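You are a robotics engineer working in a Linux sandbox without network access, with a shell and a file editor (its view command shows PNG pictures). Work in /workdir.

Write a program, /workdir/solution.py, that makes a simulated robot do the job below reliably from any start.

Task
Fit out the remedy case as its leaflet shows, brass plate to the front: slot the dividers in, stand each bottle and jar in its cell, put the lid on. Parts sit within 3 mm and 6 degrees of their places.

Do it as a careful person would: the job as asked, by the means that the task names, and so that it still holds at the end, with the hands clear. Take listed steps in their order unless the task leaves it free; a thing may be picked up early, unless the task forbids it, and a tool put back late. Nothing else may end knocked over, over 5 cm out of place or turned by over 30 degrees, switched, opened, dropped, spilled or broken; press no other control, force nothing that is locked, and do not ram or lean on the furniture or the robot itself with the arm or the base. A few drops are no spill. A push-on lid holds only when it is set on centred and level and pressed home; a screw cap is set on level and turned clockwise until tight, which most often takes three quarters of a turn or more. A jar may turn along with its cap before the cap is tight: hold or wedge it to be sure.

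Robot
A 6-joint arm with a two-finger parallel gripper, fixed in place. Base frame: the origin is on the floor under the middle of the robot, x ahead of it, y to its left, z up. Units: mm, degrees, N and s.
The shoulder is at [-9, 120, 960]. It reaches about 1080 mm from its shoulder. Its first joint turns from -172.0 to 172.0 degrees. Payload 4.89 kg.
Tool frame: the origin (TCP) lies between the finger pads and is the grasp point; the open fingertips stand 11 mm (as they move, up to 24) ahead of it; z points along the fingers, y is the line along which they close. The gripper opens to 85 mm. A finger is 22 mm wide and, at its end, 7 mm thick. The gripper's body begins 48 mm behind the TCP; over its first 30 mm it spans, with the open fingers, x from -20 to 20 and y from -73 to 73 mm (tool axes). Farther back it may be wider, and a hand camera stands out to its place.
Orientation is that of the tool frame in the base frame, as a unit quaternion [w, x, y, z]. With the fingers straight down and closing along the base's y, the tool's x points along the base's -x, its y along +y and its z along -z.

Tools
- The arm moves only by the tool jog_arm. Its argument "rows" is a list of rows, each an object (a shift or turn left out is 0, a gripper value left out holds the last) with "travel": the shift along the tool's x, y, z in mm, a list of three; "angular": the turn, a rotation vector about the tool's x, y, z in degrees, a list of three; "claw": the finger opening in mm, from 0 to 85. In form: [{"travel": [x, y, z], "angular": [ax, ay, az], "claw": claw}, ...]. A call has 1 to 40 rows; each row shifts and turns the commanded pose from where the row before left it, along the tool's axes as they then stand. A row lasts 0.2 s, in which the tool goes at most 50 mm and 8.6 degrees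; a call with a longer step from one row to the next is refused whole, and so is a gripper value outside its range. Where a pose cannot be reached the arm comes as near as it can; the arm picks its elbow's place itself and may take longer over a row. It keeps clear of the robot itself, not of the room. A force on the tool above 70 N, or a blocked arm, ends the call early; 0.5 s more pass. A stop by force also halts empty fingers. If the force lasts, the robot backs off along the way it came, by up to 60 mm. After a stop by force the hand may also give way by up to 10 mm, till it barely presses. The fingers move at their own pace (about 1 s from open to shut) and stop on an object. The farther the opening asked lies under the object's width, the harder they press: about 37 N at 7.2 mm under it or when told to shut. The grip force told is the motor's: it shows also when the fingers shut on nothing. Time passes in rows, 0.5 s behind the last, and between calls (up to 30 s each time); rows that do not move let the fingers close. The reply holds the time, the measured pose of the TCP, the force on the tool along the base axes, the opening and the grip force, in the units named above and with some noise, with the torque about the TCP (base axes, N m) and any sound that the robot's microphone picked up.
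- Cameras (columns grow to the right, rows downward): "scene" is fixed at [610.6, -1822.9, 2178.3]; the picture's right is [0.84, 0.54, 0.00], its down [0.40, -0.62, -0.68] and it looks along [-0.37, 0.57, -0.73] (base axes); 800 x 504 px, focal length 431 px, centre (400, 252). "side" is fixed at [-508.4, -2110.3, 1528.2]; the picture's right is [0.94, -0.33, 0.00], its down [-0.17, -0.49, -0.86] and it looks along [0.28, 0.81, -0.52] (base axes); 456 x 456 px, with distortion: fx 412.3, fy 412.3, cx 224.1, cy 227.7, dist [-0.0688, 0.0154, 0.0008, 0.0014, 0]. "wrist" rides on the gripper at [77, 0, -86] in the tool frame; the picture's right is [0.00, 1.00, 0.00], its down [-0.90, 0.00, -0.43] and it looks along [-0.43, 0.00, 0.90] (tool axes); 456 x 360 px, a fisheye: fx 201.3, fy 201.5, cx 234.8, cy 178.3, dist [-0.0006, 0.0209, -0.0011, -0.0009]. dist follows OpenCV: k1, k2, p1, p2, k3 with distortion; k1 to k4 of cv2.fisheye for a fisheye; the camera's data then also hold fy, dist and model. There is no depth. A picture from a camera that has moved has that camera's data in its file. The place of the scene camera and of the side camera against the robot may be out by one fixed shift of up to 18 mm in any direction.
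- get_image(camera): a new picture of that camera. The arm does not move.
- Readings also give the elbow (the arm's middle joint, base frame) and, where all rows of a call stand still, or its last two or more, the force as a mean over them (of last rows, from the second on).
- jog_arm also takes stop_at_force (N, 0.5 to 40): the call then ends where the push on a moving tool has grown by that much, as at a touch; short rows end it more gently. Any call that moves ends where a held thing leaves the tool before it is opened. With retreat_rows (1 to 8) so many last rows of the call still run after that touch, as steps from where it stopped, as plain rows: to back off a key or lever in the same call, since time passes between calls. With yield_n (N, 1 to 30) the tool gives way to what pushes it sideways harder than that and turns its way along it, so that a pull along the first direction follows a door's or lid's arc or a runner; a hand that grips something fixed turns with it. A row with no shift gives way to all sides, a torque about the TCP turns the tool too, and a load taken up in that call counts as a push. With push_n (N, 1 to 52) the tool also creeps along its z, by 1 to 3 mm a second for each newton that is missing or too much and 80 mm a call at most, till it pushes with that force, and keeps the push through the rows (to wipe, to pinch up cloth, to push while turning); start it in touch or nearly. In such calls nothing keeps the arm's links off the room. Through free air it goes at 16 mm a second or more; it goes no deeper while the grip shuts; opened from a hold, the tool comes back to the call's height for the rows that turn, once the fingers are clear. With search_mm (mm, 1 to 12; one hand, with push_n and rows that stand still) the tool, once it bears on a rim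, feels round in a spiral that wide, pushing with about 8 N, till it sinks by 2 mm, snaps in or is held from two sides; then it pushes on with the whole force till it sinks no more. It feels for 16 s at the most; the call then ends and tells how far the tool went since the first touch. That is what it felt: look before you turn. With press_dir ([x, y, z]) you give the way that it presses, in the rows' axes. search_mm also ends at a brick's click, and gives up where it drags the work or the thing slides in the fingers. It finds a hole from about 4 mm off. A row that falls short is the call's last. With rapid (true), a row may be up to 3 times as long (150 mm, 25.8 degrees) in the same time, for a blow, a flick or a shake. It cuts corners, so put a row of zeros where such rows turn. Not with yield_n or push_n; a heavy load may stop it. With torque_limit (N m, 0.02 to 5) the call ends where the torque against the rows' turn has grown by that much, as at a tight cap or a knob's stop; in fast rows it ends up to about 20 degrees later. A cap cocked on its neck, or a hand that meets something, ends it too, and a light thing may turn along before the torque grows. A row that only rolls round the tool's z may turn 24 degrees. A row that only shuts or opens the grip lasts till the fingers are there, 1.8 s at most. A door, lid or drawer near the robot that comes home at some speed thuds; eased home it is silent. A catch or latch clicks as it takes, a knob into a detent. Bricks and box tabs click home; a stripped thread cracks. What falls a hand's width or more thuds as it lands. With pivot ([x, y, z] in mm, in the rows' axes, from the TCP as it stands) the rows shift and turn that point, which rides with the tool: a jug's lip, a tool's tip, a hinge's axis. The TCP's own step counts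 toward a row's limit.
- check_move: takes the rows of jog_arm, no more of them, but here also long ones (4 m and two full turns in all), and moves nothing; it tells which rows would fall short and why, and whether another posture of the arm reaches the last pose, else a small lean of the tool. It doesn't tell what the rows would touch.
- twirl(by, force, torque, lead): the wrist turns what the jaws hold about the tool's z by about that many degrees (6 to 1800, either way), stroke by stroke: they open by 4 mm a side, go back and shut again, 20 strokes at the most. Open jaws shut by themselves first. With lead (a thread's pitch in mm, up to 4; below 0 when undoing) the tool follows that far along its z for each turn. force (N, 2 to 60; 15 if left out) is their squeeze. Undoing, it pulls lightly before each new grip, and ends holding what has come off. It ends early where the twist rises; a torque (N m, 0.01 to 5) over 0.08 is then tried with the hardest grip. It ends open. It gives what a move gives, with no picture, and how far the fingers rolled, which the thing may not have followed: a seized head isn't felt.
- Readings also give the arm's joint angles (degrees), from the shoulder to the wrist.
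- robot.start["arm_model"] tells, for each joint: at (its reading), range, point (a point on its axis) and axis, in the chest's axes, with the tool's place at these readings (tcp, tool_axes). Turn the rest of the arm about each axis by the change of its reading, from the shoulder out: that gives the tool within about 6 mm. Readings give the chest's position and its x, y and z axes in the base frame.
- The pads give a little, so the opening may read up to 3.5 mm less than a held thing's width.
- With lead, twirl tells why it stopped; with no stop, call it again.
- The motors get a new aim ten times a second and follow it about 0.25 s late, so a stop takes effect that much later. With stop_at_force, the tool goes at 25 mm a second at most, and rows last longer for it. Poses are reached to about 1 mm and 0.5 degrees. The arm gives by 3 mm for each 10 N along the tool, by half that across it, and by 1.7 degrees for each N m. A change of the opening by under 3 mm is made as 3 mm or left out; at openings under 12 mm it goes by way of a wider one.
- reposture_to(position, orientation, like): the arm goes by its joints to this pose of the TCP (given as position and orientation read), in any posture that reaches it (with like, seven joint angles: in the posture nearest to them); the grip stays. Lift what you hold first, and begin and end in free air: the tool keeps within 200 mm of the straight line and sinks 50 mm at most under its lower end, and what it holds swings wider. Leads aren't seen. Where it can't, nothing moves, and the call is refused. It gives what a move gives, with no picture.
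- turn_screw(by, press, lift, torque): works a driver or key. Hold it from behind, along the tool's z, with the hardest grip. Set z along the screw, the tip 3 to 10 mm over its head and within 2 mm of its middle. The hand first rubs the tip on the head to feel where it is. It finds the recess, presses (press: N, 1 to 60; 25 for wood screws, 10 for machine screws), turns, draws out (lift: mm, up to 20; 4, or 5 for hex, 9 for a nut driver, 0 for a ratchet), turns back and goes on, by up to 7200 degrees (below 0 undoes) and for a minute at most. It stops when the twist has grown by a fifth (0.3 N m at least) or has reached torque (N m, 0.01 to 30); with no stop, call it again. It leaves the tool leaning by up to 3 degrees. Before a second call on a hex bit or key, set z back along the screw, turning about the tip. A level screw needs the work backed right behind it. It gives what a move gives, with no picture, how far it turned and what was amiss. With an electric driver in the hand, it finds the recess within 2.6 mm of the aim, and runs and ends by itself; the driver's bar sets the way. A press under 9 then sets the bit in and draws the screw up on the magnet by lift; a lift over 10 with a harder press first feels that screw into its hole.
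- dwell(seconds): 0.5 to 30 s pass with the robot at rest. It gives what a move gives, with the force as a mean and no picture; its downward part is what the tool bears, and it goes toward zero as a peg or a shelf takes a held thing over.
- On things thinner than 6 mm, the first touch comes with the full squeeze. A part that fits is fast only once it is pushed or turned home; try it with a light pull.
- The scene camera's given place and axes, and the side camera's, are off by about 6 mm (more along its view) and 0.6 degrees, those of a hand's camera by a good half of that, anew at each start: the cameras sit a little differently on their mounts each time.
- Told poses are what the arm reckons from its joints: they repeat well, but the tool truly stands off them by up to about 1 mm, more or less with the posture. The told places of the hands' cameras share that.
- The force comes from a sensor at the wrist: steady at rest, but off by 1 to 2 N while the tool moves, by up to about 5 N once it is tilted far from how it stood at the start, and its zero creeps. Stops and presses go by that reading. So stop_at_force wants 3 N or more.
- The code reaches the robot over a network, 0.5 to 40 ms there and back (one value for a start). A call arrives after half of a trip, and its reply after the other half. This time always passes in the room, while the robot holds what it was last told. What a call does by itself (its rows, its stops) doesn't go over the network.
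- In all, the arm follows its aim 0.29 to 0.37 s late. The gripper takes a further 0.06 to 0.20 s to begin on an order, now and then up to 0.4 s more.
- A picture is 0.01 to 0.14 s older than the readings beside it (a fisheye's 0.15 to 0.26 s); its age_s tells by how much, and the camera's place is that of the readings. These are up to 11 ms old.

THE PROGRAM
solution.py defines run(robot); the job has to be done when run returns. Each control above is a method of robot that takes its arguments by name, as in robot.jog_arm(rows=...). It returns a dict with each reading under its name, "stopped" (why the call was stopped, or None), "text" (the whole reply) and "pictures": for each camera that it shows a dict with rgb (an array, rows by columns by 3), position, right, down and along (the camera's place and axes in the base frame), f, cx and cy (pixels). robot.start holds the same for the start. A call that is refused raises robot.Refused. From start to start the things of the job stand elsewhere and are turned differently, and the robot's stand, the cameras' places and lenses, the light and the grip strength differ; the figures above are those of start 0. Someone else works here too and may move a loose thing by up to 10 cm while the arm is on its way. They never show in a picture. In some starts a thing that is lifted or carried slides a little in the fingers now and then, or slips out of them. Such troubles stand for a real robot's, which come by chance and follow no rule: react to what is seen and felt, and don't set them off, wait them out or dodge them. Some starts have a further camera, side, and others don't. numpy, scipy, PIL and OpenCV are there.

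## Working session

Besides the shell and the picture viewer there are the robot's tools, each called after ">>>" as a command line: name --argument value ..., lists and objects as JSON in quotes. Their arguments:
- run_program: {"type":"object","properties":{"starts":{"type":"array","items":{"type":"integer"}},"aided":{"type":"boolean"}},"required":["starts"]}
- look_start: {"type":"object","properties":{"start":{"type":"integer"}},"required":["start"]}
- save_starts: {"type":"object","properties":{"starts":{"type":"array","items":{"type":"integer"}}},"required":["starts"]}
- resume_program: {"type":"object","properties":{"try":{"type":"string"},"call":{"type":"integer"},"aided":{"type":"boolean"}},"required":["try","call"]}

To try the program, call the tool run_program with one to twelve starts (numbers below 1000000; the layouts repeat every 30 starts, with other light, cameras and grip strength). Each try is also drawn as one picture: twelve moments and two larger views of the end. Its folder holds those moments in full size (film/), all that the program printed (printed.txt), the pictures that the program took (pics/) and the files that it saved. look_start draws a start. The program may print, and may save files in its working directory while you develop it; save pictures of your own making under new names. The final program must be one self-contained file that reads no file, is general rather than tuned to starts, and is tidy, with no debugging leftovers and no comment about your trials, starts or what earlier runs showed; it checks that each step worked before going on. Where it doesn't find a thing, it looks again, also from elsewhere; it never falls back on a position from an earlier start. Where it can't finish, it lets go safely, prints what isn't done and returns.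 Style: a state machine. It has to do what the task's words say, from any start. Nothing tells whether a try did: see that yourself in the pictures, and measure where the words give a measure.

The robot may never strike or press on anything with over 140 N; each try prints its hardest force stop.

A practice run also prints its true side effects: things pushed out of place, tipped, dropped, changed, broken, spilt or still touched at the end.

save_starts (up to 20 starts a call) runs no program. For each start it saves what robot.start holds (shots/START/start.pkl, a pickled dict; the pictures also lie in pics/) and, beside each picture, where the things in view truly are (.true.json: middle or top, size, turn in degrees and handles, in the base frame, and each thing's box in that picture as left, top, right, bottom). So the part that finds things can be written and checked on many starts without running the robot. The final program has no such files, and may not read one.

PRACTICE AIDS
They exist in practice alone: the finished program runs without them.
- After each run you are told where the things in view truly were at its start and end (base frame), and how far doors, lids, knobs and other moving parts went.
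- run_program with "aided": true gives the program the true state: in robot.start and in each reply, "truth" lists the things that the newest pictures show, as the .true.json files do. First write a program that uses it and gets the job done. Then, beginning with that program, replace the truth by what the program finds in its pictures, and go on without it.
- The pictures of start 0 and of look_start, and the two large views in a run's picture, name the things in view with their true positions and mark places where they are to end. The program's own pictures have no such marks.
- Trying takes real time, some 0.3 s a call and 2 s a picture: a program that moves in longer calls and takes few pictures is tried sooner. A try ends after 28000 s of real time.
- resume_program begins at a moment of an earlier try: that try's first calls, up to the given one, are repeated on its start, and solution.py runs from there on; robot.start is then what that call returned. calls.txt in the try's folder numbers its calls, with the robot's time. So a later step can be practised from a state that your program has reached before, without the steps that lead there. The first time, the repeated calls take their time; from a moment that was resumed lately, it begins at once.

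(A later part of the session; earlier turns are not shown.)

```bash
cd /workdir/src; cat c_vision.py e_arm.py
```

```text
# --------------------------------------------------------------------------------------------- vision

FINGER_CORNER = (11.0, 0.0, 26.0)           # in the tool frame; the hand hides what lies below it in a picture
BRIGHTER = np.array([1.0, 1.0, 1.0]) / 3    # how the log colour changes from a dark box to its surroundings
BLUER = np.array([-1.0, 0.0, 1.0])          # the same from pale wood to the mat
DARK = 16.0                                 # added to all colours, so that the grain in shadows counts for less
FAINT_EDGE = 0.03                           # change of log colour per pixel that counts half


class View:
    """One picture of the wrist camera, a fisheye."""

    def __init__(self, picture, tool, correction):
        self.rgb = picture['rgb'].astype(np.float32) + DARK
        self.tool = tool
        self.focal = np.array([picture['f'], picture['fy']])
        self.centre = np.array([picture['cx'], picture['cy']])
        self.distortion = np.r_[picture['dist'][3::-1], 1.0]
        self.told = frame(picture['position'])
        axes = np.transpose([picture['right'], picture['down'], picture['along']])
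        self.told[:3, :3] = Rotation.from_matrix(axes).as_matrix()
        self.pose = self.told @ nudge(correction)
        self.finger_row = self.project(carry(tool, FINGER_CORNER))[1]

    def project(self, points):
        local = (points - origin(self.pose)) @ self.pose[:3, :3]
        radius = np.hypot(local[..., 0], local[..., 1]) + 1e-9
        angle = np.arctan2(radius, local[..., 2])
        scale = angle * np.polyval(self.distortion, angle ** 2) / radius
        return local[..., :2] * scale[..., None] * self.focal + self.centre

    def shows(self, pixels, past_fingers=False):
        height, width = self.rgb.shape[:2]
        column, row = pixels[..., 0], pixels[..., 1]
        inside = (column > 3) & (column < width - 4) & (row > 3) & (row < (height if past_fingers else self.finger_row))
        return inside & (norm((pixels - self.centre) / self.focal, axis=-1) < 1.08)

    def sample(self, pixels):
        """Colours at a grid or a list of pixels."""
        grid = pixels.reshape(len(pixels), -1, 2).astype(np.float32)
        colours = cv2.remap(self.rgb, grid, None, cv2.INTER_CUBIC, borderMode=cv2.BORDER_REPLICATE)
        return np.maximum(colours, DARK).reshape(*pixels.shape[:-1], 3)

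    def colours(self, pose, points):
        """Colours at points that are given in a thing's frame."""
        return self.sample(self.project(carry(pose, points)))


@dataclass
class Edges:
    """Points on the edges of a thing, each with the edge's direction and the way out of the thing."""
    points: np.ndarray
    along: np.ndarray
    outward: np.ndarray

    def __add__(self, other):
        return Edges(np.vstack([self.points, other.points]), np.vstack([self.along, other.along]),
                     np.vstack([self.outward, other.outward]))

    def __getitem__(self, which):
        return Edges(self.points[which], self.along[which], self.outward[which])


def joined(edges):
    return sum(edges[1:], edges[0])


def line(start, end, outward, count):
    start, end = np.array(start, float), np.array(end, float)
    points = start + ((np.arange(count) + 0.5) / count)[:, None] * (end - start)
    return Edges(points, np.tile((end - start) / norm(end - start), (count, 1)), np.tile(outward, (count, 1)))


def circle(centre, radius, count):
    angle = np.arange(count) * 2 * np.pi / count
    outward = np.c_[np.cos(angle), np.sin(angle), 0 * angle]
    return Edges(centre + radius * outward, np.cross(Z, outward), outward)


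def side(half, height, outward):
    """The edge on one side of a level rectangle."""
    along = np.cross(Z, outward)
    middle = outward * np.r_[half, 0] + height * Z
    reach = along * np.r_[half, 0]
    return line(middle - reach, middle + reach, outward, 14)


def rectangle(half, height):
    return joined([side(half, height, outward) for outward in (X, Y, -X, -Y)])


def box_outline(half, height, steepest=np.inf):
    """Outline of a box, as a function of the place it is seen from; without far sides seen at too flat a slope."""
    def outline(eye):
        sides = []
        for outward in (X, Y, -X, -Y):
            beyond = abs(outward[:2]) @ half - outward @ eye
            edge = side(half, height if beyond > 0 else 0, outward)
            sides.append(edge if beyond < steepest * (eye[2] - height) else edge[:0])
        return joined(sides)
    return outline


def cylinder_outline(radius, bottom, top, eye):
    """The two rims' visible halves and the two sides of an upright cylinder."""
    upper, lower = circle(top * Z, radius, 24), circle(bottom * Z, radius, 24)
    facing = upper.outward @ eye > radius
    edges = upper[~facing] + lower[facing]
    distance = norm(eye[:2])
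    if distance > 1.5 * radius:
        for turn in np.array([-1, 1]) * np.degrees(np.arccos(radius / distance)):
            outward = carry(frame(yaw=turn), np.r_[eye[:2], 0] / distance)
            edges += line(radius * outward + bottom * Z, radius * outward + top * Z, outward, int((top - bottom) / 8))
    return edges


def edge_strength(slope, contrast):
    """Strength of a change of log colour: of any kind, or of the kind that contrast names."""
    return norm(slope, axis=-1) / np.sqrt(3) if contrast is None else np.maximum(slope @ contrast, 0)


def scan(views, edges, contrast, around, half, yaws=(0,), cell=2.0, count=1):
    """Try the level edges of a thing at every place in a window round a pose, in each of the yaws.

    Gives the best poses, each with its score between 0 and 1.
    """
    reach = np.ceil(norm(edges.points[:, :2], axis=1).max() / cell).astype(int) + 1
    inner = np.ceil(np.array(half) / cell).astype(int)
    grid = cell * np.stack(np.meshgrid(*[np.arange(-n, n + 1) for n in inner + reach], [0], indexing='ij'), -1)[:, :, 0]
    slopes, maps = {}, {}
    for height in set(edges.points[:, 2]):
        slopes[height] = []
        for view in views:
            pixels = view.project(carry(around, grid + height * Z))
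            flat = cv2.GaussianBlur(np.log(view.sample(pixels)), (0, 0), 0.8)
            slopes[height].append((np.gradient(flat, axis=0), np.gradient(flat, axis=1), view.shows(pixels)))

    def edge_map(height, direction):
        if (height, direction) not in maps:
            cos, sin = np.cos(direction * np.pi / 12), np.sin(direction * np.pi / 12)
            total, seen = 0, 0
            for down, right, shown in slopes[height]:
                across = edge_strength(cos * down + sin * right, contrast)
                strength = np.maximum(across - edge_strength(cos * right - sin * down, None), 0)
                total, seen = total + shown * np.sqrt(strength / (strength + 2 * FAINT_EDGE)), seen + shown
            maps[height, direction] = (total / np.maximum(seen, min(len(views), 1.3))).astype(np.float32) ** 2
        return maps[height, direction]

    quarters = np.rint(np.arctan2(edges.outward[:, 1], edges.outward[:, 0]) * 2 / np.pi + 0.01).astype(int) % 4
    scores = []
    for yaw in yaws:
        turn = frame(yaw=yaw)
        cells = np.rint(carry(turn, edges.points)[:, :2] / cell).astype(int) + reach
        outward = carry(turn, edges.outward)
        directions = np.rint(np.arctan2(outward[:, 1], outward[:, 0]) * 12 / np.pi).astype(int) % 24
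        sums = np.zeros((4, *(2 * inner + 1)), np.float32)
        for (i, j), height, direction, quarter in zip(cells, edges.points[:, 2], directions, quarters):
            sums[quarter] += edge_map(height, direction)[i:i + sums.shape[1], j:j + sums.shape[2]]
        scores.append(np.prod(sums / np.bincount(quarters)[:, None, None] + 0.03, axis=0) ** 0.25)
    best, best_yaw = np.max(scores, axis=0), np.argmax(scores, axis=0)
    peaks = np.argwhere(best == ndimage.maximum_filter(best, int(20 / cell) | 1))
    peaks = sorted(peaks, key=lambda peak: -best[tuple(peak)])[:count]
    return [(around @ frame(np.r_[(peak - inner) * cell, 0], yaws[best_yaw[tuple(peak)]]), best[tuple(peak)])
            for peak in peaks]


class Crossings:
    """The edges that a picture shows near a thing's outline, looked for across that outline."""
    STEP = 0.25

    def __init__(self, view, pose, outline, contrast, reach, past_fingers=False):
        edges = outline(carry(inv(pose), origin(view.pose)))
        self.expected = len(edges.points)
        edges = edges[view.shows(view.project(carry(pose, edges.points)), past_fingers)]
        self.view, self.points = view, edges.points
        self.pixels = view.project(carry(pose, edges.points))
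        along = view.project(carry(pose, edges.points + 0.1 * edges.along)) - self.pixels
        along /= norm(along, axis=1, keepdims=True)
        outward = view.project(carry(pose, edges.points + 0.1 * edges.outward)) - self.pixels
        self.normal = along[:, ::-1] * [1, -1]
        self.normal *= np.where(np.sum(self.normal * outward, 1, keepdims=True) < 0, -1, 1)
        self.offsets = np.arange(-reach, reach + self.STEP / 2, self.STEP)
        self.peaks = np.zeros((len(self.points), len(self.offsets)))
        if len(self.points):
            lines = self.pixels[:, None] + self.offsets[:, None] * self.normal[:, None]
            colours = np.mean([view.sample(lines + k * along[:, None]) for k in (-1.5, -0.5, 0.5, 1.5)], axis=0)
            slope = ndimage.gaussian_filter1d(colours, 0.6 / self.STEP, axis=1, order=1, mode='nearest') / self.STEP
            slope /= 0.75 * ndimage.maximum_filter1d(colours, 25, axis=1)
            strength = edge_strength(slope, contrast)
            is_peak = strength == ndimage.maximum_filter1d(strength, 9, axis=1)
            doubt = FAINT_EDGE
            if contrast is not None:    # a box stands on plain ground: further edges just outside speak against it
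                unrest = ndimage.maximum_filter1d(edge_strength(slope, None), 17, axis=1)
                doubt = doubt + 2 * ndimage.shift(unrest, (0, -20), order=0)
            self.peaks = is_peak * strength ** 2 / (strength ** 2 + doubt ** 2)

    def offset_at(self, pose):
        """How far, in pixels, each point moves across its edge when the thing has this pose."""
        return np.sum((self.view.project(carry(pose, self.points)) - self.pixels) * self.normal, axis=1)

    def support(self, width):
        """Peaks widened to bells, so that a point near an edge scores too."""
        bell = -0.5 * (np.arange(-3 * width, 3 * width + 1e-6, self.STEP) / width) ** 2
        return np.exp(ndimage.grey_dilation(np.log(self.peaks + 1e-6), structure=bell[None], mode='nearest'))

    def nearest(self):
        """Offset and weight of the best edge close to each point."""
        weights = self.peaks * np.exp(-0.5 * self.offsets ** 2)
        return self.offsets[weights.argmax(1)], weights.max(1)


def fit(views, poses, outline, contrast, spread, pivot=(0, 0, 0), past_fingers=False):
    """Shift and turn a thing till its outline lies on the edges in the pictures.

    poses is its pose, or one pose for each view where it rides with the hand; spread is how far
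    it may be off along and about each of its axes. Gives the correction, to be applied on the
    right of the pose, and the share of the outline that was found.
    """
    poses = np.broadcast_to(poses, (len(views), 4, 4))
    spread = np.array(spread, float)
    random = np.random.default_rng(0)

    def correction(step):
        return frame(pivot) @ nudge(step * spread) @ frame(-np.array(pivot))

    step, share = np.zeros(6), 0.0
    for reach, width, scatter in ((24, 1.5, 0.6), (6, 0.75, 0.12), (4, 0.5, 0.03)):
        found = [Crossings(view, pose @ correction(step), outline, contrast, reach, past_fingers)
                 for view, pose in zip(views, poses)]
        if sum(len(each.points) for each in found) < 0.3 * found[0].expected:
            return correction(step), 0.0
        slopes = np.stack([np.concatenate([each.offset_at(pose @ correction(step + 0.01 * axis)) / 0.01
                                           for each, pose in zip(found, poses)]) for axis in np.eye(6)])
        support = np.vstack([each.support(width) for each in found])
        rows = np.arange(len(support))
        mean, cloud = np.zeros(6), scatter * np.eye(6)
        for size in (4000, 800, 400, 400, 400, 400):
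            tries = mean + random.standard_normal((size, 6)) @ cloud
            columns = np.clip(np.rint((tries @ slopes + reach) / Crossings.STEP), 0, support.shape[1] - 1).astype(int)
            scores = support[rows, columns].mean(1) - 0.01 * np.sum((step + tries) ** 2, axis=1)
            best = tries[np.argsort(-scores)[:24]]
            mean, share = best[:6].mean(0), scores.max()
            cloud = np.linalg.cholesky(np.cov(best.T) + 1e-8 * np.eye(6)).T
        step = step + mean
    return correction(step), share


# ------------------------------------------------------------------------------------------------ arm

TIP = 24.0                                   # the shut fingertips stand this far ahead of the TCP
CAMERA = np.array([77.0, 0.0, -86.0])        # place of the wrist camera in the tool frame
HAND_CORNERS = np.array([(x, y, TIP) for x in (-11, 11) for y in (-30, 30)]
                        + [(x, y, -48) for x in (-20, 20) for y in (-73, 73)]
                        + [(105, y, -66) for y in (-25, 25)])
GIVE = 0.15                                  # of the arm across the tool, in mm for each N
HEADROOM = 104.0                             # over the mat, clear of all that stands on it till the lid is on


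class Trouble(Exception):
    """A step did not work out."""


class Dropped(Trouble):
    """The held part has left the fingers."""


class Missing(Trouble):
    """A thing is not where it was expected."""


class Stuck(Trouble):
    """A part that was let go in the case is not home."""


def drawn_back(pose, by):
    """The pose, shifted toward the robot."""
    return frame(-by * np.r_[origin(pose)[:2], 0] / norm(origin(pose)[:2])) @ pose


class Arm:
    """Moves the tool along straight lines between poses and takes pictures."""

    def __init__(self, robot):
        self.robot = robot
        self.note(robot.start)
        self.aim = self.pose                # the commanded pose, from which rows are counted
        self.correction = np.zeros(6)       # of the camera's told place, in its own axes
        self.table = 750.0
        self.headroom = HEADROOM
        self.load = np.zeros((0, 3))        # corners of the held part in the tool frame

    def note(self, reply):
        self.pose = frame(reply['position'])
        self.pose[:3, :3] = Rotation.from_quat(np.roll(reply['orientation'], -1)).as_matrix()
        self.opening = reply['opening']
        self.force = np.array(reply.get('mean force', reply['ft_force']))

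    def rows(self, way, step, turn=8.0):
        rows, start = [], self.aim
        for end in way:
            change = difference(start, end)
            count = int(np.ceil(max(norm(change[:3]) / step, norm(change[3:]) / turn) - 1e-4))
            for i in range(count):
                part = difference(nudge(change * i / count), nudge(change * (i + 1) / count))
                rows.append({'travel': part[:3].tolist(), 'angular': part[3:].tolist()})
            start = end
        return rows or [{}]

    def reaches(self, *way):
        rows = self.rows(way, 400.0, 60.0)
        return 'every row is in reach' in self.robot.check_move(rows=rows)['text']

    def move(self, *way, step=40.0, turn=8.0, touch=None, opening=None, rest=0):
        """Go through the poses, at most step mm a row. With touch, stop at that force and tell whether it came."""
        rows = self.rows(way, step, turn) + [{}] * rest
        if opening is not None:
            rows[0] = dict(rows[0], claw=opening)
        for done in range(0, len(rows), 40):
            reply = self.robot.jog_arm(rows=rows[done:done + 40], **({'stop_at_force': touch} if touch else {}))
            self.note(reply)
            stopped = reply['stopped'] or next((key for key in reply if key.startswith('out of reach')), None)
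            if stopped:
                self.aim = self.pose
                if 'left the tool' in stopped:
                    raise Dropped('the part slipped out of the fingers')
                if 'as much as was asked' in stopped:
                    return True
                raise Trouble(stopped)
        self.aim = way[-1]
        lag = difference(self.aim, self.pose)
        if not touch and (norm(lag[:3]) > 1.2 or norm(lag[3:]) > 0.7):
            self.aim = self.pose
        return False

    def settle(self, pose):
        """Take up what the arm falls short of a pose in free air."""
        for _ in range(4):
            lag = difference(pose, self.pose)
            if abs(lag[:3]).max() < 0.4 and abs(lag[3:]).max() < 0.3:
                break
            self.aim = self.aim @ nudge(0.7 * lag * (abs(lag) > 0.2))
            self.move(pose)

    def grip(self, opening):
        self.note(self.robot.jog_arm(rows=[{'claw': opening}]))

    def ease(self, free_force):
        """Give way along the closing line till the held part no longer bears on the side of its slot."""
        for _ in range(3):
            push = (self.force - free_force) @ self.pose[:3, 1]
            if abs(push) < 1.5:
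                break
            self.move(self.aim @ frame((GIVE * push + 0.3 * np.sign(push)) * Y), rest=2)

    def clear(self, pose):
        """The pose, raised as far as it takes to pass over everything with the hand and what it holds."""
        lowest = carry(pose, np.vstack([HAND_CORNERS, self.load]))[:, 2].min()
        return raised(pose, max(0.0, self.table + self.headroom - lowest))

    def route(self, pose, *beyond):
        """A way over everything to the place above a pose, from which the further poses are in reach; or None."""
        change = difference(self.aim, pose)
        for detour in (0.0, 70.0):
            way = [self.clear(self.aim @ nudge(change * share)) for share in (0, 0.25, 0.5, 0.75, 1)]
            way[1:4] = [drawn_back(each, detour) for each in way[1:4]]
            if self.reaches(*way, *beyond):
                return way
        return None

    def travel(self, pose, **options):
        way = self.route(pose)
        if way is None:
            raise Trouble('there is no way to a pose')
        self.move(*way, **options)

    def picture(self):
        return View(self.robot.get_image(camera='wrist')['pictures']['wrist'], self.pose, self.correction)

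    def look(self, at, distance, yaw, tilt=0.0, roll=0.0, opening=None):
        """Picture of a point, along the fingers. Where that is out of reach, the hand leans back toward the robot."""
        outward = np.r_[at[:2], 0] / norm(at[:2])
        for lean in (0, 8, 16, 24, 32, 42):
            pose = nudge(np.r_[at, lean * np.cross(outward, Z)]) @ hand((0, 0, 0), yaw, tilt, roll)
            pose = pose @ frame(-CAMERA - distance * Z)
            way = self.route(pose)
            if way:
                self.move(*way, opening=opening, rest=1)
                return self.picture()
        raise Trouble('no viewpoint is in reach')
```

```bash
cd /workdir/src; cat f_parts.py
```

```text
# ---------------------------------------------------------------------------------------------- parts

class Part:
    """A part of the job: where it is, where it belongs, and how it is seen, held and put in."""
    approach_opening = 20.0      # of the fingers round the part
    shut = 0.0                   # opening asked for to hold it
    well_in = 15.0               # this near its seat, it is guided the rest of the way
    seating_force = 5.0
    second_tries = ()            # shifts to try, one after another, where it does not go in

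    def __init__(self, name, goal, half, height, width):
        self.name, self.goal, self.height, self.width = name, goal, height, width
        self.corners = np.array([(x, y, 0) for x in (-half[0], half[0]) for y in (-half[1], half[1])])
        self.pose = None         # where it stands
        self.home = None         # where it last stood beside the case
        self.done = False
        self.setbacks = 0

    def top(self, pose):
        return carry(pose, self.height * Z)

    def show_pose(self, seat):
        """Where it is held for a last look before it goes in."""
        return seat

    def measure_held(self, view, pose):
        """How far it is off its expected pose in the fingers."""
        return np.eye(4)

    def enter(self, arm, seat, held):
        """Bring it into the mouth of its seat. Gives the seat as felt, or None if it is blocked."""
        entry = raised(seat, CASE_LIP + 6 + arm.table - origin(seat)[2]) @ inv(held)
        if arm.move(entry, step=5.0, touch=5.0):
            return None
        arm.settle(entry)
        return seat


class Divider(Part):
    second_tries = ((0, 0), (0, 0.8), (0, -0.8), (-1.2, 0), (1.2, 0), (0, 1.5), (0, -1.5))
    half_length: float
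    doubt: float                 # how far it may be off along its length as it goes in
    grip_choices: tuple          # place along it, tilt of the hand and lean in the slot

    def __init__(self, name, goal, rack, slot):
        super().__init__(name, goal, (self.half_length, PLATE_HALF_THICK), PLATE_HEIGHT, 3.2)
        self.rack, self.slot = rack, slot
        self.outline = plate_outline(self.half_length)

    def grips(self, others):
        """Deep grips that leave the fingers inside one cell of the case. The slot lets the divider lean a little."""
        for along, tilt, lean in self.grip_choices:
            slope, across = np.tan(np.radians(abs(tilt))), 22 * np.cos(np.radians(tilt))
            depth = min(24.0, (32 - across) / max(slope, 1e-3))
            toward_camera = 1.0 if tilt >= 0 else -1.0
            lowest_corner = (along + toward_camera * (depth * slope - across) / 2, 0, self.height - depth)
            stance = self.rack.pose @ self.slot @ frame(4 * Z, roll=lean) @ frame(-4 * Z)
            yield stance, hand(lowest_corner, 0, tilt) @ frame((-11 * toward_camera, 0, -TIP))

    def enter(self, arm, seat, held):
        """Dip the near end behind the lip, bring it up to the wall, and only then lower the far end."""
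        dip = 6.0
        slant = np.degrees(np.arcsin(8.0 / self.half_length))

        def tool(inward, rise, slant):
            at_lip = (inward - self.half_length, 0, CASE_LIP - CASE_FLOOR + rise)
            return seat @ frame(at_lip, pitch=-slant) @ frame((self.half_length, 0, -dip)) @ inv(held)

        entry = tool(self.doubt + 1.5, dip + 6, slant)
        if arm.move(arm.clear(entry), step=20.0) or arm.move(entry, step=5.0, touch=5.0):
            return None
        arm.settle(entry)
        if arm.move(tool(self.doubt + 1.5, 0, slant), step=1.5, touch=4.0):
            return None
        arm.move(tool(-self.doubt, 0, slant), step=0.5, touch=4.0)
        seat = seat @ frame(difference(tool(-1.0, 0, slant) @ held, arm.aim @ held)[0] * X)
        way = [tool(-1.0, 0, slant * share) for share in (0.5, 0)] + [tool(0.0, -5, 0)]
        return None if arm.move(*way, step=1.5, turn=slant / 10, touch=5.0) else seat

    def seen_seated(self, views, seat):
        correction, share = fit(views, seat, self.outline, None, (0, 1.5, 2, 0, 1, 0), pivot=PLATE_HEIGHT * Z)
        return share > 0.4 and abs(origin(correction)[1]) < 2.0

    def press_points(self):
        return [(x, 0, self.height) for x in (20 - self.half_length, self.half_length - 20)]


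class ShortDivider(Divider):
    half_length = 40.5
    doubt = 1.0
    grip_choices = ((14, 0, 0), (14, 10, 0), (14, 20, 0))

    def show_pose(self, seat):
        return seat @ frame(15 * X)

    def measure_held(self, view, pose):
        correction, share = fit([view], pose, plate_tip_outline(self.half_length), None, (4, 1.5, 0, 0, 0, 0))
        return frame(origin(correction) * X) if share > 0.4 else np.eye(4)


class LongDivider(Divider):
    half_length = 100.5
    doubt = 4.0
    grip_choices = ((0, 0, 0), (0, -20, 0), (40, -20, 0), (0, -35, 0), (40, -35, 0), (40, -45, 0), (40, -35, 6),
                    (40, -45, 6))


class Vessel(Part):
    approach_opening = 40.0
    shut = 10.0
    well_in = 28.0
    second_tries = ((0, 0), (2, 0), (-2, 0))

    def __init__(self, name, cell, colour):
        is_bottle = name.endswith('bottle')
        self.shape = BOTTLE if is_bottle else JAR
        self.colours = (colour, AMBER, colour) if is_bottle else (colour, colour, CORK)
        super().__init__(name, frame((*cell, CASE_FLOOR)), (17, 17), self.shape.height, 2 * self.shape.stopper_radius)

    def look(self, arm):
        return arm.look(self.top(self.pose @ frame((-15, 0, 0))), 150.0, heading(self.pose),
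                        opening=self.approach_opening)

    def measure(self, views):
        correction, share = fit(views, self.pose, self.shape.outline, None, (6, 6, 0, 0, 0, 0), past_fingers=True)
        pose = self.pose @ correction
        colours = vessel_colours(views, pose, past_fingers=True)
        return pose if share > 0.3 and colour_miss(colours, self.colours) < 0.3 else None

    def grips(self, others):
        """By the stopper, with the fingers turned away from close neighbours."""
        def room(yaw):
            fingers = carry(self.pose @ frame(yaw=yaw), [(0, 28, 0), (0, -28, 0)])[:, :2]
            return min([28.0] + [norm(fingers - origin(other)[:2], axis=1).min() for other in others])

        for tilt in (0, 10):
            yaw = max((0, 30, -30, 60, -60, 90), key=room)
            yield self.pose, hand((0, 0, self.height - 16), yaw, tilt) @ frame(-TIP * Z)

    def measure_held(self, view, pose):
        correction, share = fit([view], pose, self.shape.outline, None, (3, 1.5, 5, 1.5, 6, 0),
                                pivot=(0, 0, self.height - 8), past_fingers=True)
        return correction if share > 0.35 and gap(correction, np.eye(4)) > 2.0 else np.eye(4)

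    def seen_seated(self, views, seat):
        correction, share = fit(views, seat, self.shape.top_outline, None, (4, 4, 6, 0, 0, 0))
        return share > 0.35 and norm(origin(correction)) < 4.5

    def press_points(self):
        return [(0, 0, self.height)]


class Lid(Part):
    approach_opening = 40.0
    well_in = 4.5
    seating_force = 10.0
    second_tries = ((0, 0), (-1.2, 0), (1.2, 0), (0, 1.2), (0, -1.2))

    def __init__(self):
        super().__init__('lid', frame(CASE_SHOULDER * Z), CASE_HALF, 87.0, 12.0)

    def look(self, arm):
        return arm.look(carry(self.pose, (0, 0, LID_TOP)), 240.0, heading(self.pose) - 90, opening=self.approach_opening)

    def measure(self, views):
        correction, share = fit(views, self.pose, lid_outline, None, (6, 6, 0, 0, 0, 3))
        pose = self.pose @ correction
        return pose if share > 0.45 and handle_shows(views, pose) else None

    def grips(self, others):
        """By the handle, a round bar, so the hand may lean toward the robot."""
        for lean in (0, 10, 20):
            yield self.pose, frame(HANDLE_HEIGHT * Z, pitch=-lean) @ hand((0, 0, 0), -90) @ frame((0, 0, 18 - TIP))

    def measure_held(self, view, pose):
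        correction, share = fit([view], pose, box_outline(CASE_HALF, LID_TOP), None, (3, 5, 5, 5, 5, 3),
                                pivot=HANDLE_HEIGHT * Z)
        return correction if share > 0.55 else np.eye(4)

    def seen_seated(self, views, seat):
        correction, share = fit(views, seat, lid_outline, None, (3, 3, 5, 2, 3, 2), pivot=LID_TOP * Z)
        return share > 0.45 and norm(carry(correction, self.corners) - self.corners, axis=1).max() < 4.0

    def press_points(self):
        return [(x, y, LID_TOP) for x, y in ((-25, 85), (25, 85), (25, -85), (-25, -85))]


@dataclass
class Rack:
    """A wooden block with slots for dividers; usual is where it tends to stand beside the case."""
    half: tuple
    height: float
    usual: tuple
    pose: np.ndarray = None


def all_parts():
    """The parts in the leaflet's order."""
    short_rack, long_rack = Rack((49.5, 76.0), 13.0, (36, 250, 0)), Rack((12.5, 109.0), 12.0, (128, 250, 0))
    parts = [ShortDivider(f'short divider {n + 1}', frame((0, y, CASE_FLOOR)), short_rack, frame((0, y, 3)))
             for n, y in enumerate((-60, -20, 20, 60))]
    parts.append(LongDivider('long divider', frame(CASE_FLOOR * Z, -90), long_rack, frame(3 * Z, -90)))
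    return parts + [Vessel(*entry) for entry in PLAN] + [Lid()]
```

```bash
cd /workdir/src; cat g_job.py
```

```text
# -------------------------------------------------------------------------------------- state machine

WORK_AREA = frame((700, 100, 750))      # about the middle of the table's part that the arm reaches
MOST_SETBACKS = 8                       # for one part


class Job:
    """Each state is a method that does one step, checks it and gives the next state."""

    def __init__(self, robot):
        self.arm = Arm(robot)
        self.parts = all_parts()
        self.part = self.parts[0]
        self.case = None
        self.rim = None
        self.before = []        # views of the ground from before a divider was picked up
        self.grip = None        # pose of the tool in the part's frame
        self.held = None        # pose of the held part in the tool frame
        self.misses = 0         # how often the held part has not gone in
        self.seat_gap = 0.0     # how far above its seat the part was let go

    def run(self):
        state = self.find_case
        while state:
            try:
                state = state()
            except (Trouble, self.arm.robot.Refused) as trouble:
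                state = self.after_trouble(state, trouble)

    def after_trouble(self, state, trouble):
        print(f'{self.part.name}: {trouble}')
        self.part.setbacks += 1
        if state == self.give_up:
            return self.report
        if isinstance(trouble, Dropped):
            self.hold(None)
        if self.part.setbacks > MOST_SETBACKS:
            return self.give_up
        if self.rim is None:
            return self.find_case
        if self.held is not None:
            return self.put_back
        return {Missing: self.search, Stuck: self.take_out}.get(type(trouble), self.start_over)

    # ---- the case

    def find_case(self):
        """Find the case by its dots, and look at them from six sides to learn how the camera sits on the hand."""
        arm = self.arm
        for x, y in ((0, 0), (0, 300), (0, -300), (-200, 0)):
            view = arm.look(carry(WORK_AREA, (x - 80, y, 0)), 470.0, 0.0, opening=85.0)
            guess, match = find_dots(view, WORK_AREA @ frame((x, y, 0)), (300, 480))
            if match > 0.6:
                break
        else:
            raise Missing('the case is not to be seen')
        views, poses = [], []
        for distance, yaw, tilt, roll in ((260, 0, 0, 0), (220, 0, -18, 0), (200, 0, 18, 0), (205, 90, 0, 0),
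                                          (230, 0, 0, 20), (205, -90, 0, 0)):
            arm.table = origin(guess)[2] + (0 if poses else 10)
            view = arm.look(carry(guess, CASE_FLOOR * Z), distance, heading(guess) + yaw, tilt, roll)
            pose, _ = find_dots(view, guess, (40, 40))
            correction, share = fit([view], pose, lambda eye: DOTS, None, (4, 4, 12, 0, 0, 4))
            if share > 0.55:
                views.append(view)
                poses.append(pose @ correction)
                guess = poses[0]
        if len(views) < 5 or max(gap(pose, guess) for pose in poses) > 20:
            raise Missing('the dots in the case are not clear')
        self.case, arm.correction = calibrate(views, poses)
        arm.table = origin(self.case)[2]
        self.rim = Rim(self.views_of_case(CASE_SHOULDER, 185.0), self.case)
        return self.survey

    def views_of_case(self, height, distance):
        return [self.arm.look(carry(self.case, (-5, y, height)), distance, heading(self.case)) for y in (70, -70)]

    def watch_case(self):
        """Measure the case, which is loose, from above both ends. Gives the two views."""
        for _ in range(4):
            views = self.views_of_case(CASE_SHOULDER, 185.0)
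            correction, share = fit(views, self.case, CASE_OUTLINE, BRIGHTER, (6, 6, 0, 0, 0, 3))
            match, pose = max((self.rim.find(views, guess) for guess in (self.case, self.case @ correction)), key=first)
            if match < 0.55 and share < 0.45:
                share, pose = find_box(self.views_of_case(0.0, 380.0), CASE_HALF, CASE_SHOULDER, BRIGHTER, self.case,
                                       (110, 110), range(-45, 46, 3))
                self.case = pose if share > 0.3 else self.case
                continue
            before, self.case = self.case, pose if match >= 0.55 else self.case @ correction
            if gap(before, self.case) < 4.0:
                return views
        raise Trouble('the case is not to be seen')

    # ---- finding a part

    def survey(self):
        """Look over all the parts."""
        self.survey_lid(wide=False)
        self.survey_vessels(wide=False)
        self.survey_racks(wide=False)
        return self.next_part

    def next_part(self):
        waiting = [part for part in self.parts if not part.done]
        if not waiting:
            return self.report
        self.part = waiting[0]
        return self.search if self.part.pose is None else self.record if isinstance(self.part, Divider) else self.locate

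    def start_over(self):
        """Free the hand and look again where the part was."""
        self.arm.grip(max(self.arm.opening, self.part.width + 8))
        self.rise()
        return self.search if self.part.pose is None else self.locate

    def search(self):
        """Look over the part's usual place, and more widely if it is not there."""
        survey = {Vessel: self.survey_vessels, Lid: self.survey_lid}.get(type(self.part), self.survey_racks)
        self.rise()
        self.part.pose = None
        for wide in (False, True):
            survey(wide)
            if self.part.pose is not None:
                return self.locate
        raise Missing('it is not to be seen')

    def views_round(self, x, y, height):
        """Three views of a place beside the case, from other spots after each setback."""
        turn = frame((min(x, 20), y, 0), yaw=20 * self.part.setbacks)
        return [self.arm.look(carry(self.case @ turn, spot), height, heading(self.case))
                for spot in ((-35, -70, 0), (40, 0, 0), (-35, 70, 0))]

    def survey_racks(self, wide):
        for part in self.parts:
            if isinstance(part, Divider) and not part.done:
                part.rack.pose = self.find_rack(part.rack, wide) if part.rack.pose is None else part.rack.pose
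                part.pose = None if part.rack.pose is None else part.rack.pose @ part.slot

    def find_rack(self, rack, wide):
        around = self.case @ frame(rack.usual)
        views = [self.arm.look(carry(around, (x, y, 0)), 360.0 if wide else 250.0, heading(self.case) + yaw)
                 for x, y, yaw in ((0, -60, -90), (-30, 0, 0 if rack.usual[0] < 80 else -90), (0, 60, -90))]
        share, pose = find_box(views, rack.half, rack.height, BLUER, around, (130, 130) if wide else (25, 25),
                               range(-45, 46, 3) if wide else range(-9, 10, 3))
        return pose if share > 0.3 else None

    def survey_vessels(self, wide):
        """Find all bottles and jars that stand beside the case, and tell them apart by their colours."""
        waiting = [part for part in self.parts if isinstance(part, Vessel) and not part.done]
        places = [(-60, -255), (-70, 260)]
        if wide:
            places += [(-190, -255), (80, -255), (-60, -430), (-130, 0), (110, 0), (-190, 260), (80, 260), (-70, 430)]
        found = []
        for x, y in places:
            views = self.views_round(x, y, 310.0)
            for guess, _ in scan(views, circle(79.5 * Z, 10.2, 24), None, self.case @ frame((x, y, 0)), (135, 170),
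                                 cell=1.5, count=16):
                correction, share = max((fit(views, guess, shape.outline, None, (5, 5, 0, 0, 0, 0))
                                         for shape in (BOTTLE, JAR)), key=lambda each: each[1])
                colours = vessel_colours(views, guess @ correction)
                costs = [colour_miss(colours, part.colours) + 0.5 * max(0.0, 0.55 - share) for part in waiting]
                if np.any(abs(carry(inv(self.case), origin(guess))[:2]) > CASE_HALF):
                    found.append((np.array(costs), guess @ correction))
        distinct = []
        for costs, pose in sorted(found, key=lambda each: each[0].min()):
            if all(gap(pose, other) > 25 for _, other in distinct):
                distinct.append((costs, pose))
        costs = np.minimum([costs for costs, _ in distinct], 0.2)
        for place, number in zip(*linear_sum_assignment(costs)):
            waiting[number].pose = distinct[place][1] if costs[place, number] < 0.2 else None

    def survey_lid(self, wide):
        for x, y in [(90, -255)] + wide * [(-80, -255), (60, -420), (-130, 0), (-80, 260)]:
            self.part.pose = find_lid(self.views_round(x, y, 340.0), self.case @ frame((x, y, 0)), (120, 120))
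            if self.part.pose is not None:
                break

    def locate(self):
        """Measure a loose part from close by, go over it, and make sure that it is still there."""
        views = [self.part.look(self.arm)]
        self.measure(views)
        self.go_over()
        views.append(self.arm.picture())
        self.measure(views[1:])
        self.measure(views)
        return self.pick

    def record(self):
        """Picture the ground between the case and the racks, so that a divider that falls there shows as a change."""
        self.before = [self.arm.look(carry(self.case, (15, y, 0)), 300.0, heading(self.case), tilt, opening=20.0)
                       for y, tilt in ((-60, -10), (40, 12), (150, -10), (260, 12))]
        return self.approach

    def approach(self):
        self.go_over()
        return self.pick

    def go_over(self):
        """Choose a grip that is in reach, and go over it."""
        arm, part = self.arm, self.part
        others = [other.pose for other in self.parts
                  if isinstance(other, Vessel) and other is not part and other.pose is not None]
        for part.pose, self.grip in part.grips(others):
            way = self.way_to(part.pose @ self.grip)
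            if way:
                break
        else:
            raise Trouble('it is out of reach')
        arm.move(*way, opening=part.approach_opening)
        if arm.move(self.over(part.pose @ self.grip), step=5.0, touch=6.0, rest=1):
            raise Missing('something is in the way over it')

    def measure(self, views):
        pose = self.part.measure(views)
        if pose is None:
            raise Missing('it is not where it was')
        self.part.pose = pose

    def over(self, tool):
        """A gripping pose, raised till the fingertips are over the part."""
        return raised(tool, self.part.top(self.part.pose)[2] + 10 - carry(tool, HAND_CORNERS)[:, 2].min())

    def lift(self, tool):
        """The way up from a gripping pose. Once it is out of its slot, a divider also comes toward the robot."""
        top = raised(tool, self.arm.table + HEADROOM - origin(self.part.pose)[2])
        return raised(tool, 30.0), drawn_back(top, 15.0 * isinstance(self.part, Divider))

    def way_to(self, tool):
        """A way to the place over a gripping pose, if that and the lift from it are in reach with a little to spare."""
        farther = drawn_back(tool, -3.0)
        return self.arm.route(self.over(tool), farther, *self.lift(farther))

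    # ---- moving a part

    def hold(self, held):
        self.held = held
        self.arm.load = np.zeros((0, 3)) if held is None else carry(held, self.part.corners)

    def rise(self):
        self.arm.move(self.arm.clear(self.arm.aim), step=15.0)

    def shut_fingers(self):
        arm, part = self.arm, self.part
        arm.grip(part.shut)
        width = arm.opening
        if abs(width - part.width) > 2.0:
            self.hold(None)
            arm.grip(max(part.approach_opening, min(width + 8, 85.0)))
            raise Missing(f'the fingers shut to {width:.0f} mm')

    def pick(self):
        arm, part = self.arm, self.part
        tool = part.pose @ self.grip
        arm.move(self.over(tool))
        if arm.move(tool, step=5.0, touch=6.0):
            raise Trouble('the fingers met something on the way down')
        arm.settle(tool)
        free_force = arm.force
        self.shut_fingers()
        self.hold(inv(self.grip))
        arm.ease(free_force)
        part.home, self.misses = arm.aim @ self.held, 0
        out, top = self.lift(arm.aim)
        arm.move(out, step=7.5)
        arm.move(top, step=15.0)
        return self.insert

    def seat(self):
        """Where the held part belongs. A vessel is round: it goes in with the hand square to the case."""
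        seat = self.case @ self.part.goal
        if isinstance(self.part, Vessel):
            seat = seat @ frame(yaw=-heading(self.grip))
        return seat

    def insert(self):
        """Carry the part over its seat, see how it sits in the fingers, and lower it till it bears."""
        arm, part = self.arm, self.part
        arm.travel(part.show_pose(self.seat()) @ inv(self.held), step=30.0, rest=1)
        if arm.opening < part.width - 2.0:
            raise Dropped('the fingers are empty')
        held = self.held @ part.measure_held(arm.picture(), arm.pose @ self.held)
        shift = ((0, 0), *part.second_tries)[self.misses]
        seat = self.seat() @ frame((*shift, 0))
        arm.travel(seat @ inv(held), step=20.0)
        seat = part.enter(arm, seat, held)
        if seat is not None and arm.move(raised(seat, -12.0) @ inv(held), step=2.5, touch=part.seating_force):
            self.seat_gap = origin(arm.pose @ held)[2] - origin(seat)[2]
            if self.seat_gap < part.well_in:
                return self.release
        return self.draw_out

    def draw_out(self):
        """The part did not go in: lift it, make sure of the case and of the grip, and try again."""
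        arm, part = self.arm, self.part
        print(f'{part.name}: it did not go in')
        arm.move(raised(arm.aim, 20.0), step=4.0)
        self.rise()
        self.misses += 1
        if self.misses > len(part.second_tries):
            raise Trouble('it does not go in')
        if not isinstance(part, Lid):
            self.watch_case()
        return self.regrip if isinstance(part, Divider) and self.misses % 2 else self.insert

    def regrip(self):
        """Stand a divider on top of its rack between loose fingers, where it settles level, and take hold anew."""
        arm, part = self.arm, self.part
        tool = part.home @ frame((0, -7, part.rack.height - 3)) @ self.grip
        arm.travel(tool, step=30.0)
        arm.move(raised(tool, 30.0), step=10.0)
        if not arm.move(raised(tool, -8.0), step=2.5, touch=4.0):
            raise Trouble('the rack is not where it was')
        arm.grip(part.width + 6)
        arm.move(tool, step=2.5, touch=6.0)
        self.shut_fingers()
        self.rise()
        return self.insert

    def release(self):
        arm, part = self.arm, self.part
        arm.grip(part.width + 8)
        self.hold(None)
        arm.headroom = max(HEADROOM, part.top(part.goal)[2] + 12)
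        self.rise()
        return self.verify

    def verify(self):
        """See that the part sits in its place."""
        arm, part = self.arm, self.part
        if isinstance(part, Lid):
            views = self.views_of_case(CASE_SHOULDER + LID_TOP, 200.0)
        else:
            views = self.watch_case()
        part.pose = self.case @ part.goal
        part.done = abs(self.seat_gap) < 3.0 and part.seen_seated(views, part.pose)
        return self.next_part if part.done else self.press

    def press(self):
        """Where it is in doubt whether the part is home, press on it lightly and feel how high it stands."""
        arm, part = self.arm, self.part
        heights = []
        for point in part.press_points():
            tool = part.pose @ hand(point, -90 * isinstance(part, Lid)) @ frame(-TIP * Z)
            arm.travel(tool, opening=0.0)
            if not arm.move(raised(tool, -8.0), step=2.5, touch=7.0):
                raise Missing('it is not in its place')
            heights.append(origin(arm.pose)[2] - origin(tool)[2])
            self.rise()
        part.done = max(heights) < 2.5
        if part.done:
            return self.next_part
        part.pose = raised(part.pose, np.mean(heights))
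        raise Stuck('it stands too high')

    def take_out(self):
        """Take a part that has stuck out of the case again."""
        self.arm.travel(self.part.pose @ self.grip, opening=self.part.approach_opening)
        return self.pick

    # ---- the end

    def put_back(self):
        """Set the held part down where it was picked up."""
        arm, part = self.arm, self.part
        self.rise()
        part.pose = part.home
        arm.travel(part.pose @ inv(self.held), step=30.0)
        arm.move(raised(part.pose, -12.0) @ inv(self.held), step=2.5, touch=5.0)
        arm.grip(part.width + 8)
        self.hold(None)
        self.rise()
        self.watch_case()
        return self.locate

    def give_up(self):
        if self.held is not None:
            self.put_back()
        self.rise()
        return self.report

    def report(self):
        waiting = [part.name for part in self.parts if not part.done]
        print('Not done: ' + ', '.join(waiting) if waiting else 'The case is fitted out and its lid is on.')


def run(robot):
    Job(robot).run()
```

```bash
cd /workdir/src; cat d_things.py
```

```text
# --------------------------------------------------------------------------------------------- things

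CASE_HALF = (49.0, 109.0)
CASE_FLOOR, CASE_SHOULDER, CASE_LIP = 10.0, 48.0, 57.0
CASE_OUTLINE = box_outline(CASE_HALF, CASE_SHOULDER, steepest=0.36)
LID_TOP, HANDLE_HEIGHT, HANDLE_RADIUS = 51.0, 81.0, 6.0

# The leaflet's plan: name, cell (x, y in the case) and colour of each bottle, then of each jar.
# The dots on the floor of the case have the same colours.
RED, BLUE, YELLOW, GREEN, WHITE = (198, 72, 62), (75, 98, 145), (210, 155, 40), (92, 125, 62), (208, 180, 158)
VIOLET, ORANGE, PINK, AMBER, CORK = (110, 68, 120), (185, 85, 26), (200, 116, 124), (88, 52, 32), (145, 105, 75)
PLAN = (
    ('hawthorn bottle', (20, 80), RED), ('valerian bottle', (20, 40), BLUE), ('arnica bottle', (20, 0), YELLOW),
    ('thyme bottle', (20, -40), GREEN), ('yarrow bottle', (20, -80), WHITE),
    ('violet jar', (-20, 80), VIOLET), ('marigold jar', (-20, 40), ORANGE), ('sage jar', (-20, 0), GREEN),
    ('rose jar', (-20, -40), PINK), ('linden jar', (-20, -80), YELLOW),
)
DOTS = joined([circle((*cell, CASE_FLOOR), 11.0, 20) for _, cell, _ in PLAN])


@dataclass(frozen=True)
class VesselShape:
    """Shape of a bottle or jar: a body, a stopper on it, and a coloured disc on top."""
    radius: float
    foot: float
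    shoulder: float
    stopper_radius: float
    neck: float
    height: float
    disc_radius: float
    label: float = None

    def outline(self, eye):
        body = cylinder_outline(self.radius, self.foot, self.shoulder, eye)
        if self.label:
            band = circle(self.label * Z, self.radius, 24)
            body += band[band.outward @ eye > 2 * self.radius]
        for height in (self.neck, self.height):
            sight = body.points + (eye - body.points) * ((height - body.points[:, 2:]) / (eye[2] - body.points[:, 2:]))
            body = body[norm(sight[:, :2], axis=1) > self.stopper_radius + 1]
        return body + self.top_outline(eye)

    def top_outline(self, eye):
        stopper = cylinder_outline(self.stopper_radius, self.neck, self.height, eye)
        return stopper + circle(self.height * Z, self.disc_radius, 24)


BOTTLE = VesselShape(radius=15.9, foot=1.0, shoulder=47.0, stopper_radius=10.3, neck=60.0, height=78.0, disc_radius=10.3,
                     label=43.5)
JAR = VesselShape(radius=16.5, foot=1.0, shoulder=52.0, stopper_radius=11.0, neck=63.0, height=80.0, disc_radius=8.9)


def hue(colour):
    """Colour without its brightness, as two numbers."""
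    return np.log(colour) @ np.array([[1.0, -1.0, 0.0], [0.5, 0.5, -1.0]]).T


def vessel_colours(views, pose, past_fingers=False):
    """Colours seen on the top, the shoulder and the stopper's side of a vessel, as three lists."""
    patches = [[], [], []]
    for view in views:
        eye = carry(inv(pose), origin(view.pose))
        angles = np.arctan2(eye[1], eye[0]) + np.radians([-50, -25, 0, 25, 50])
        facing = np.c_[np.cos(angles), np.sin(angles), 0 * angles]
        side_on = norm(eye[:2]) > 0.25 * (eye[2] - 70)
        for patch, radius, height in list(zip(patches, (4.0, 15.0, 10.5), (79.0, 53.0, 71.0)))[:2 + side_on]:
            pixels = view.project(carry(pose, radius * facing + height * Z))
            patch.extend(view.sample(pixels)[view.shows(pixels, past_fingers)])
    return [np.reshape(patch, (-1, 3)) for patch in patches]


def colour_miss(seen, expected):
    """How far patches of seen colours are from the expected ones. Glare and blur may only bleach a colour."""
    total, count = 0.0, 0.0
    for colours, wanted, weight in zip(seen, np.array(expected) + DARK, (2.0, 1.0, 1.0)):
        if len(colours):
            glare = colours.max(1) > 250
            pale = np.where(glare[:, None], 0.0, hue(np.array(WHITE) + DARK))
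            hues, full = hue(colours) - pale, hue(wanted) - pale
            depth = np.clip(np.sum(hues * full, 1) / (np.sum(full * full, 1) + 1e-6), np.where(glare, 0.1, 0.65), 1.25)
            miss = np.minimum(norm((hues - depth[:, None] * full) * [1.0, 0.6], axis=1), 0.4)
            trust = np.where(glare, 0.3, 1.0)
            total, count = total + weight * np.mean(trust * miss), count + weight * np.mean(trust)
    if not (len(seen[0]) and len(seen[1])):
        return 1.0
    darker = np.log(np.median(seen[0].sum(1)) / np.median(seen[1].sum(1)))
    wanted = np.log((sum(expected[0]) + 3 * DARK) / (sum(expected[1]) + 3 * DARK))
    return total / count + 0.15 * np.clip(max(wanted - darker - 0.25, darker - wanted - 0.5), 0, 0.5)


def find_dots(view, around, half, cell=3.0):
    """Pose of the empty case by the pattern of dots on its floor, and how well the colours agree (up to 1)."""
    reach, inner = int(90 / cell), np.ceil(np.array(half) / cell).astype(int)
    grid = cell * np.stack(np.meshgrid(*[np.arange(-n, n + 1) for n in inner + reach], [0], indexing='ij'), -1)[:, :, 0]
    pixels = view.project(carry(around, grid + CASE_FLOOR * Z))
    hues = cv2.GaussianBlur((hue(view.sample(pixels)) * view.shows(pixels)[..., None]).astype(np.float32), (0, 0), 1.0)
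    spots = np.array([(*spot, 0) for _, spot, _ in PLAN] + [(x, y, 0) for x in (-20, 20) for y in (-60, -20, 20, 60)])
    pattern = hue(np.array([colour for *_, colour in PLAN]) + DARK)
    pattern = np.vstack([pattern - pattern.mean(0), np.zeros((8, 2))]).astype(np.float32)
    best = (around, -1.0)
    for yaw in range(-180, 180, 4):
        cells = np.rint(carry(frame(yaw=yaw), spots)[:, :2] / cell).astype(int) + reach
        seen = np.stack([hues[i:i + 2 * inner[0] + 1, j:j + 2 * inner[1] + 1] for i, j in cells])
        seen -= seen.mean(0)
        match = np.einsum('kijc,kc->ij', seen, pattern) / np.sqrt(np.einsum('kijc,kijc->ij', seen, seen) + 0.1)
        peak = np.unravel_index(match.argmax(), match.shape)
        if match[peak] / norm(pattern) > best[1]:
            best = (around @ frame(np.r_[(peak - inner) * cell, 0], yaw), match[peak] / norm(pattern))
    return best


def calibrate(views, poses):
    """From views of the dots, each with the pose it gave: the case's pose and the camera's correction."""
    case, correction = poses[0], np.zeros(6)
    for _ in range(3):
        found = [Crossings(view, pose, lambda eye: DOTS, None, 4) for view, pose in zip(views, poses)]
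        edges = [each.nearest() for each in found]

        def errors(unknown):
            misses = []
            for each, (offset, weight) in zip(found, edges):
                each.view.pose = each.view.told @ nudge(unknown[4:])
                misses.append((each.offset_at(case @ frame(unknown[:3], unknown[3])) - offset) * weight)
            return np.concatenate(misses + [unknown[4:] / [4, 4, 4, 0.4, 0.4, 0.4]])

        solved = least_squares(errors, np.r_[0, 0, 0, 0, correction], loss='soft_l1', f_scale=0.5)
        case, correction = case @ frame(solved.x[:3], solved.x[3]), solved.x[4:]
        poses = [case] * len(views)
    return case, correction


class Rim:
    """The look of the case's rim from above its two ends. Later pictures are laid on it to see how the case has moved."""
    CELL = 0.5
    GRID = np.moveaxis(np.mgrid[-60:60.1:CELL, -120:120.1:CELL, 52:53][..., 0], 0, -1)

    def __init__(self, views, case):
        self.pattern = self.flatten(views, case)
        beyond = np.max(abs(self.GRID[..., :2]) - CASE_HALF, axis=-1)
        self.band = ((beyond > -9) & (beyond < 3) & (abs(self.GRID[..., 1]) > 20)).astype(np.uint8)

    def flatten(self, views, case):
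        halves = []
        for view in views:
            grey = np.log(view.colours(case, self.GRID).mean(-1))
            detail = cv2.GaussianBlur(grey, (0, 0), 1.0) - cv2.GaussianBlur(grey, (0, 0), 4.0)
            halves.append(detail / np.sqrt(cv2.GaussianBlur(detail ** 2, (0, 0), 8.0) + FAINT_EDGE ** 2))
        return np.where(self.GRID[..., 1] > 0, *halves).astype(np.float32)

    def find(self, views, guess):
        """How well the rim is recognised (up to 1) and the case's pose, which must be within 2 mm of the guess."""
        try:
            match, warp = cv2.findTransformECC(self.pattern, self.flatten(views, guess), np.eye(2, 3, dtype=np.float32),
                                               cv2.MOTION_EUCLIDEAN, (3, 40, 1e-4), self.band, 3)
        except cv2.error:
            return 0.0, guess
        middle = (np.array(self.band.shape[::-1]) - 1) / 2
        y, x = (warp @ np.r_[middle, 1] - middle) * self.CELL
        return match, guess @ frame((x, y, 0), -np.degrees(np.arcsin(warp[1, 0])))


def handle_outline(eye):
    """The two sides of the lid's handle."""
    middle = HANDLE_HEIGHT * Z
    across = np.cross(Y, eye - middle)
    across /= norm(across)
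    return joined([line(middle + HANDLE_RADIUS * outward - 32 * Y, middle + HANDLE_RADIUS * outward + 32 * Y, outward, 10)
                   for outward in (across, -across)])


def lid_outline(eye):
    return box_outline(CASE_HALF, LID_TOP)(eye) + handle_outline(eye)


def handle_shows(views, lid):
    """Whether the handle's place is yellower than the lid's top beside it."""
    def yellowness(xs, height):
        colours = np.vstack([view.colours(lid, [(x, y, height) for x in xs for y in range(-30, 31, 10)]) for view in views])
        return np.median(np.log(colours[:, 1] / colours[:, 2]))
    return yellowness((-3, 0, 3), HANDLE_HEIGHT) > yellowness((-36, 36), LID_TOP) + 0.12


def find_box(views, half, height, contrast, around, window, yaws):
    """The box of this size in a window round a pose: the share of its outline that was found, and its pose."""
    found = []
    for guess, _ in scan(views, rectangle(half, height) + rectangle(half, 0), contrast, around, window, yaws, count=6):
        correction, share = fit(views, guess, box_outline(half, height), contrast, (8, 8, 0, 0, 0, 3))
        found.append((share, guess @ correction))
    return max(found, key=first)


def find_lid(views, around, window):
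    """The lid's pose in a window round a pose, or None."""
    edges = rectangle(CASE_HALF, LID_TOP) + rectangle(CASE_HALF, 0) + handle_outline(1000 * Z)
    found = [(0.4, None)]
    for guess, _ in scan(views, edges, None, around, window, range(-90, 90, 3), count=8):
        correction, share = fit(views, guess, lid_outline, None, (8, 8, 0, 0, 0, 3))
        if handle_shows(views, guess @ correction):
            found.append((share, guess @ correction))
    return max(found, key=first)[1]


PLATE_HEIGHT, PLATE_HALF_THICK = 40.0, 1.5


def plate_outline(half_length):
    """Outline of a divider, which is long along its x: both top edges and, seen from beside, the two ends."""
    def outline(eye):
        corners = np.array([[-half_length, 0, PLATE_HEIGHT], [half_length, 0, PLATE_HEIGHT]])
        edges = [line(*(corners + PLATE_HALF_THICK * outward), outward, 20) for outward in (Y, -Y)]
        if abs(eye[1]) > 30:
            edges += [line(corner, corner - 24 * Z, outward, 5) for corner, outward in zip(corners, (-X, X))]
        return joined(edges)
    return outline


def plate_tip_outline(half_length):
    """What shows of a divider in the hand: the sides of its top edge, and the end that points away from the hand."""
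    def outline(eye):
        tip = np.array([-half_length, 0, 0 if eye[0] < -half_length else PLATE_HEIGHT])
        top = np.array([[-half_length, 0, PLATE_HEIGHT], [0, 0, PLATE_HEIGHT]])
        sides = [line(*(top + PLATE_HALF_THICK * outward), outward, 8) for outward in (Y, -Y)]
        return joined(sides + [line(tip - 0.1 * Y, tip + 0.1 * Y, -X - Z * (tip[2] == 0), 10)])
    return outline
```

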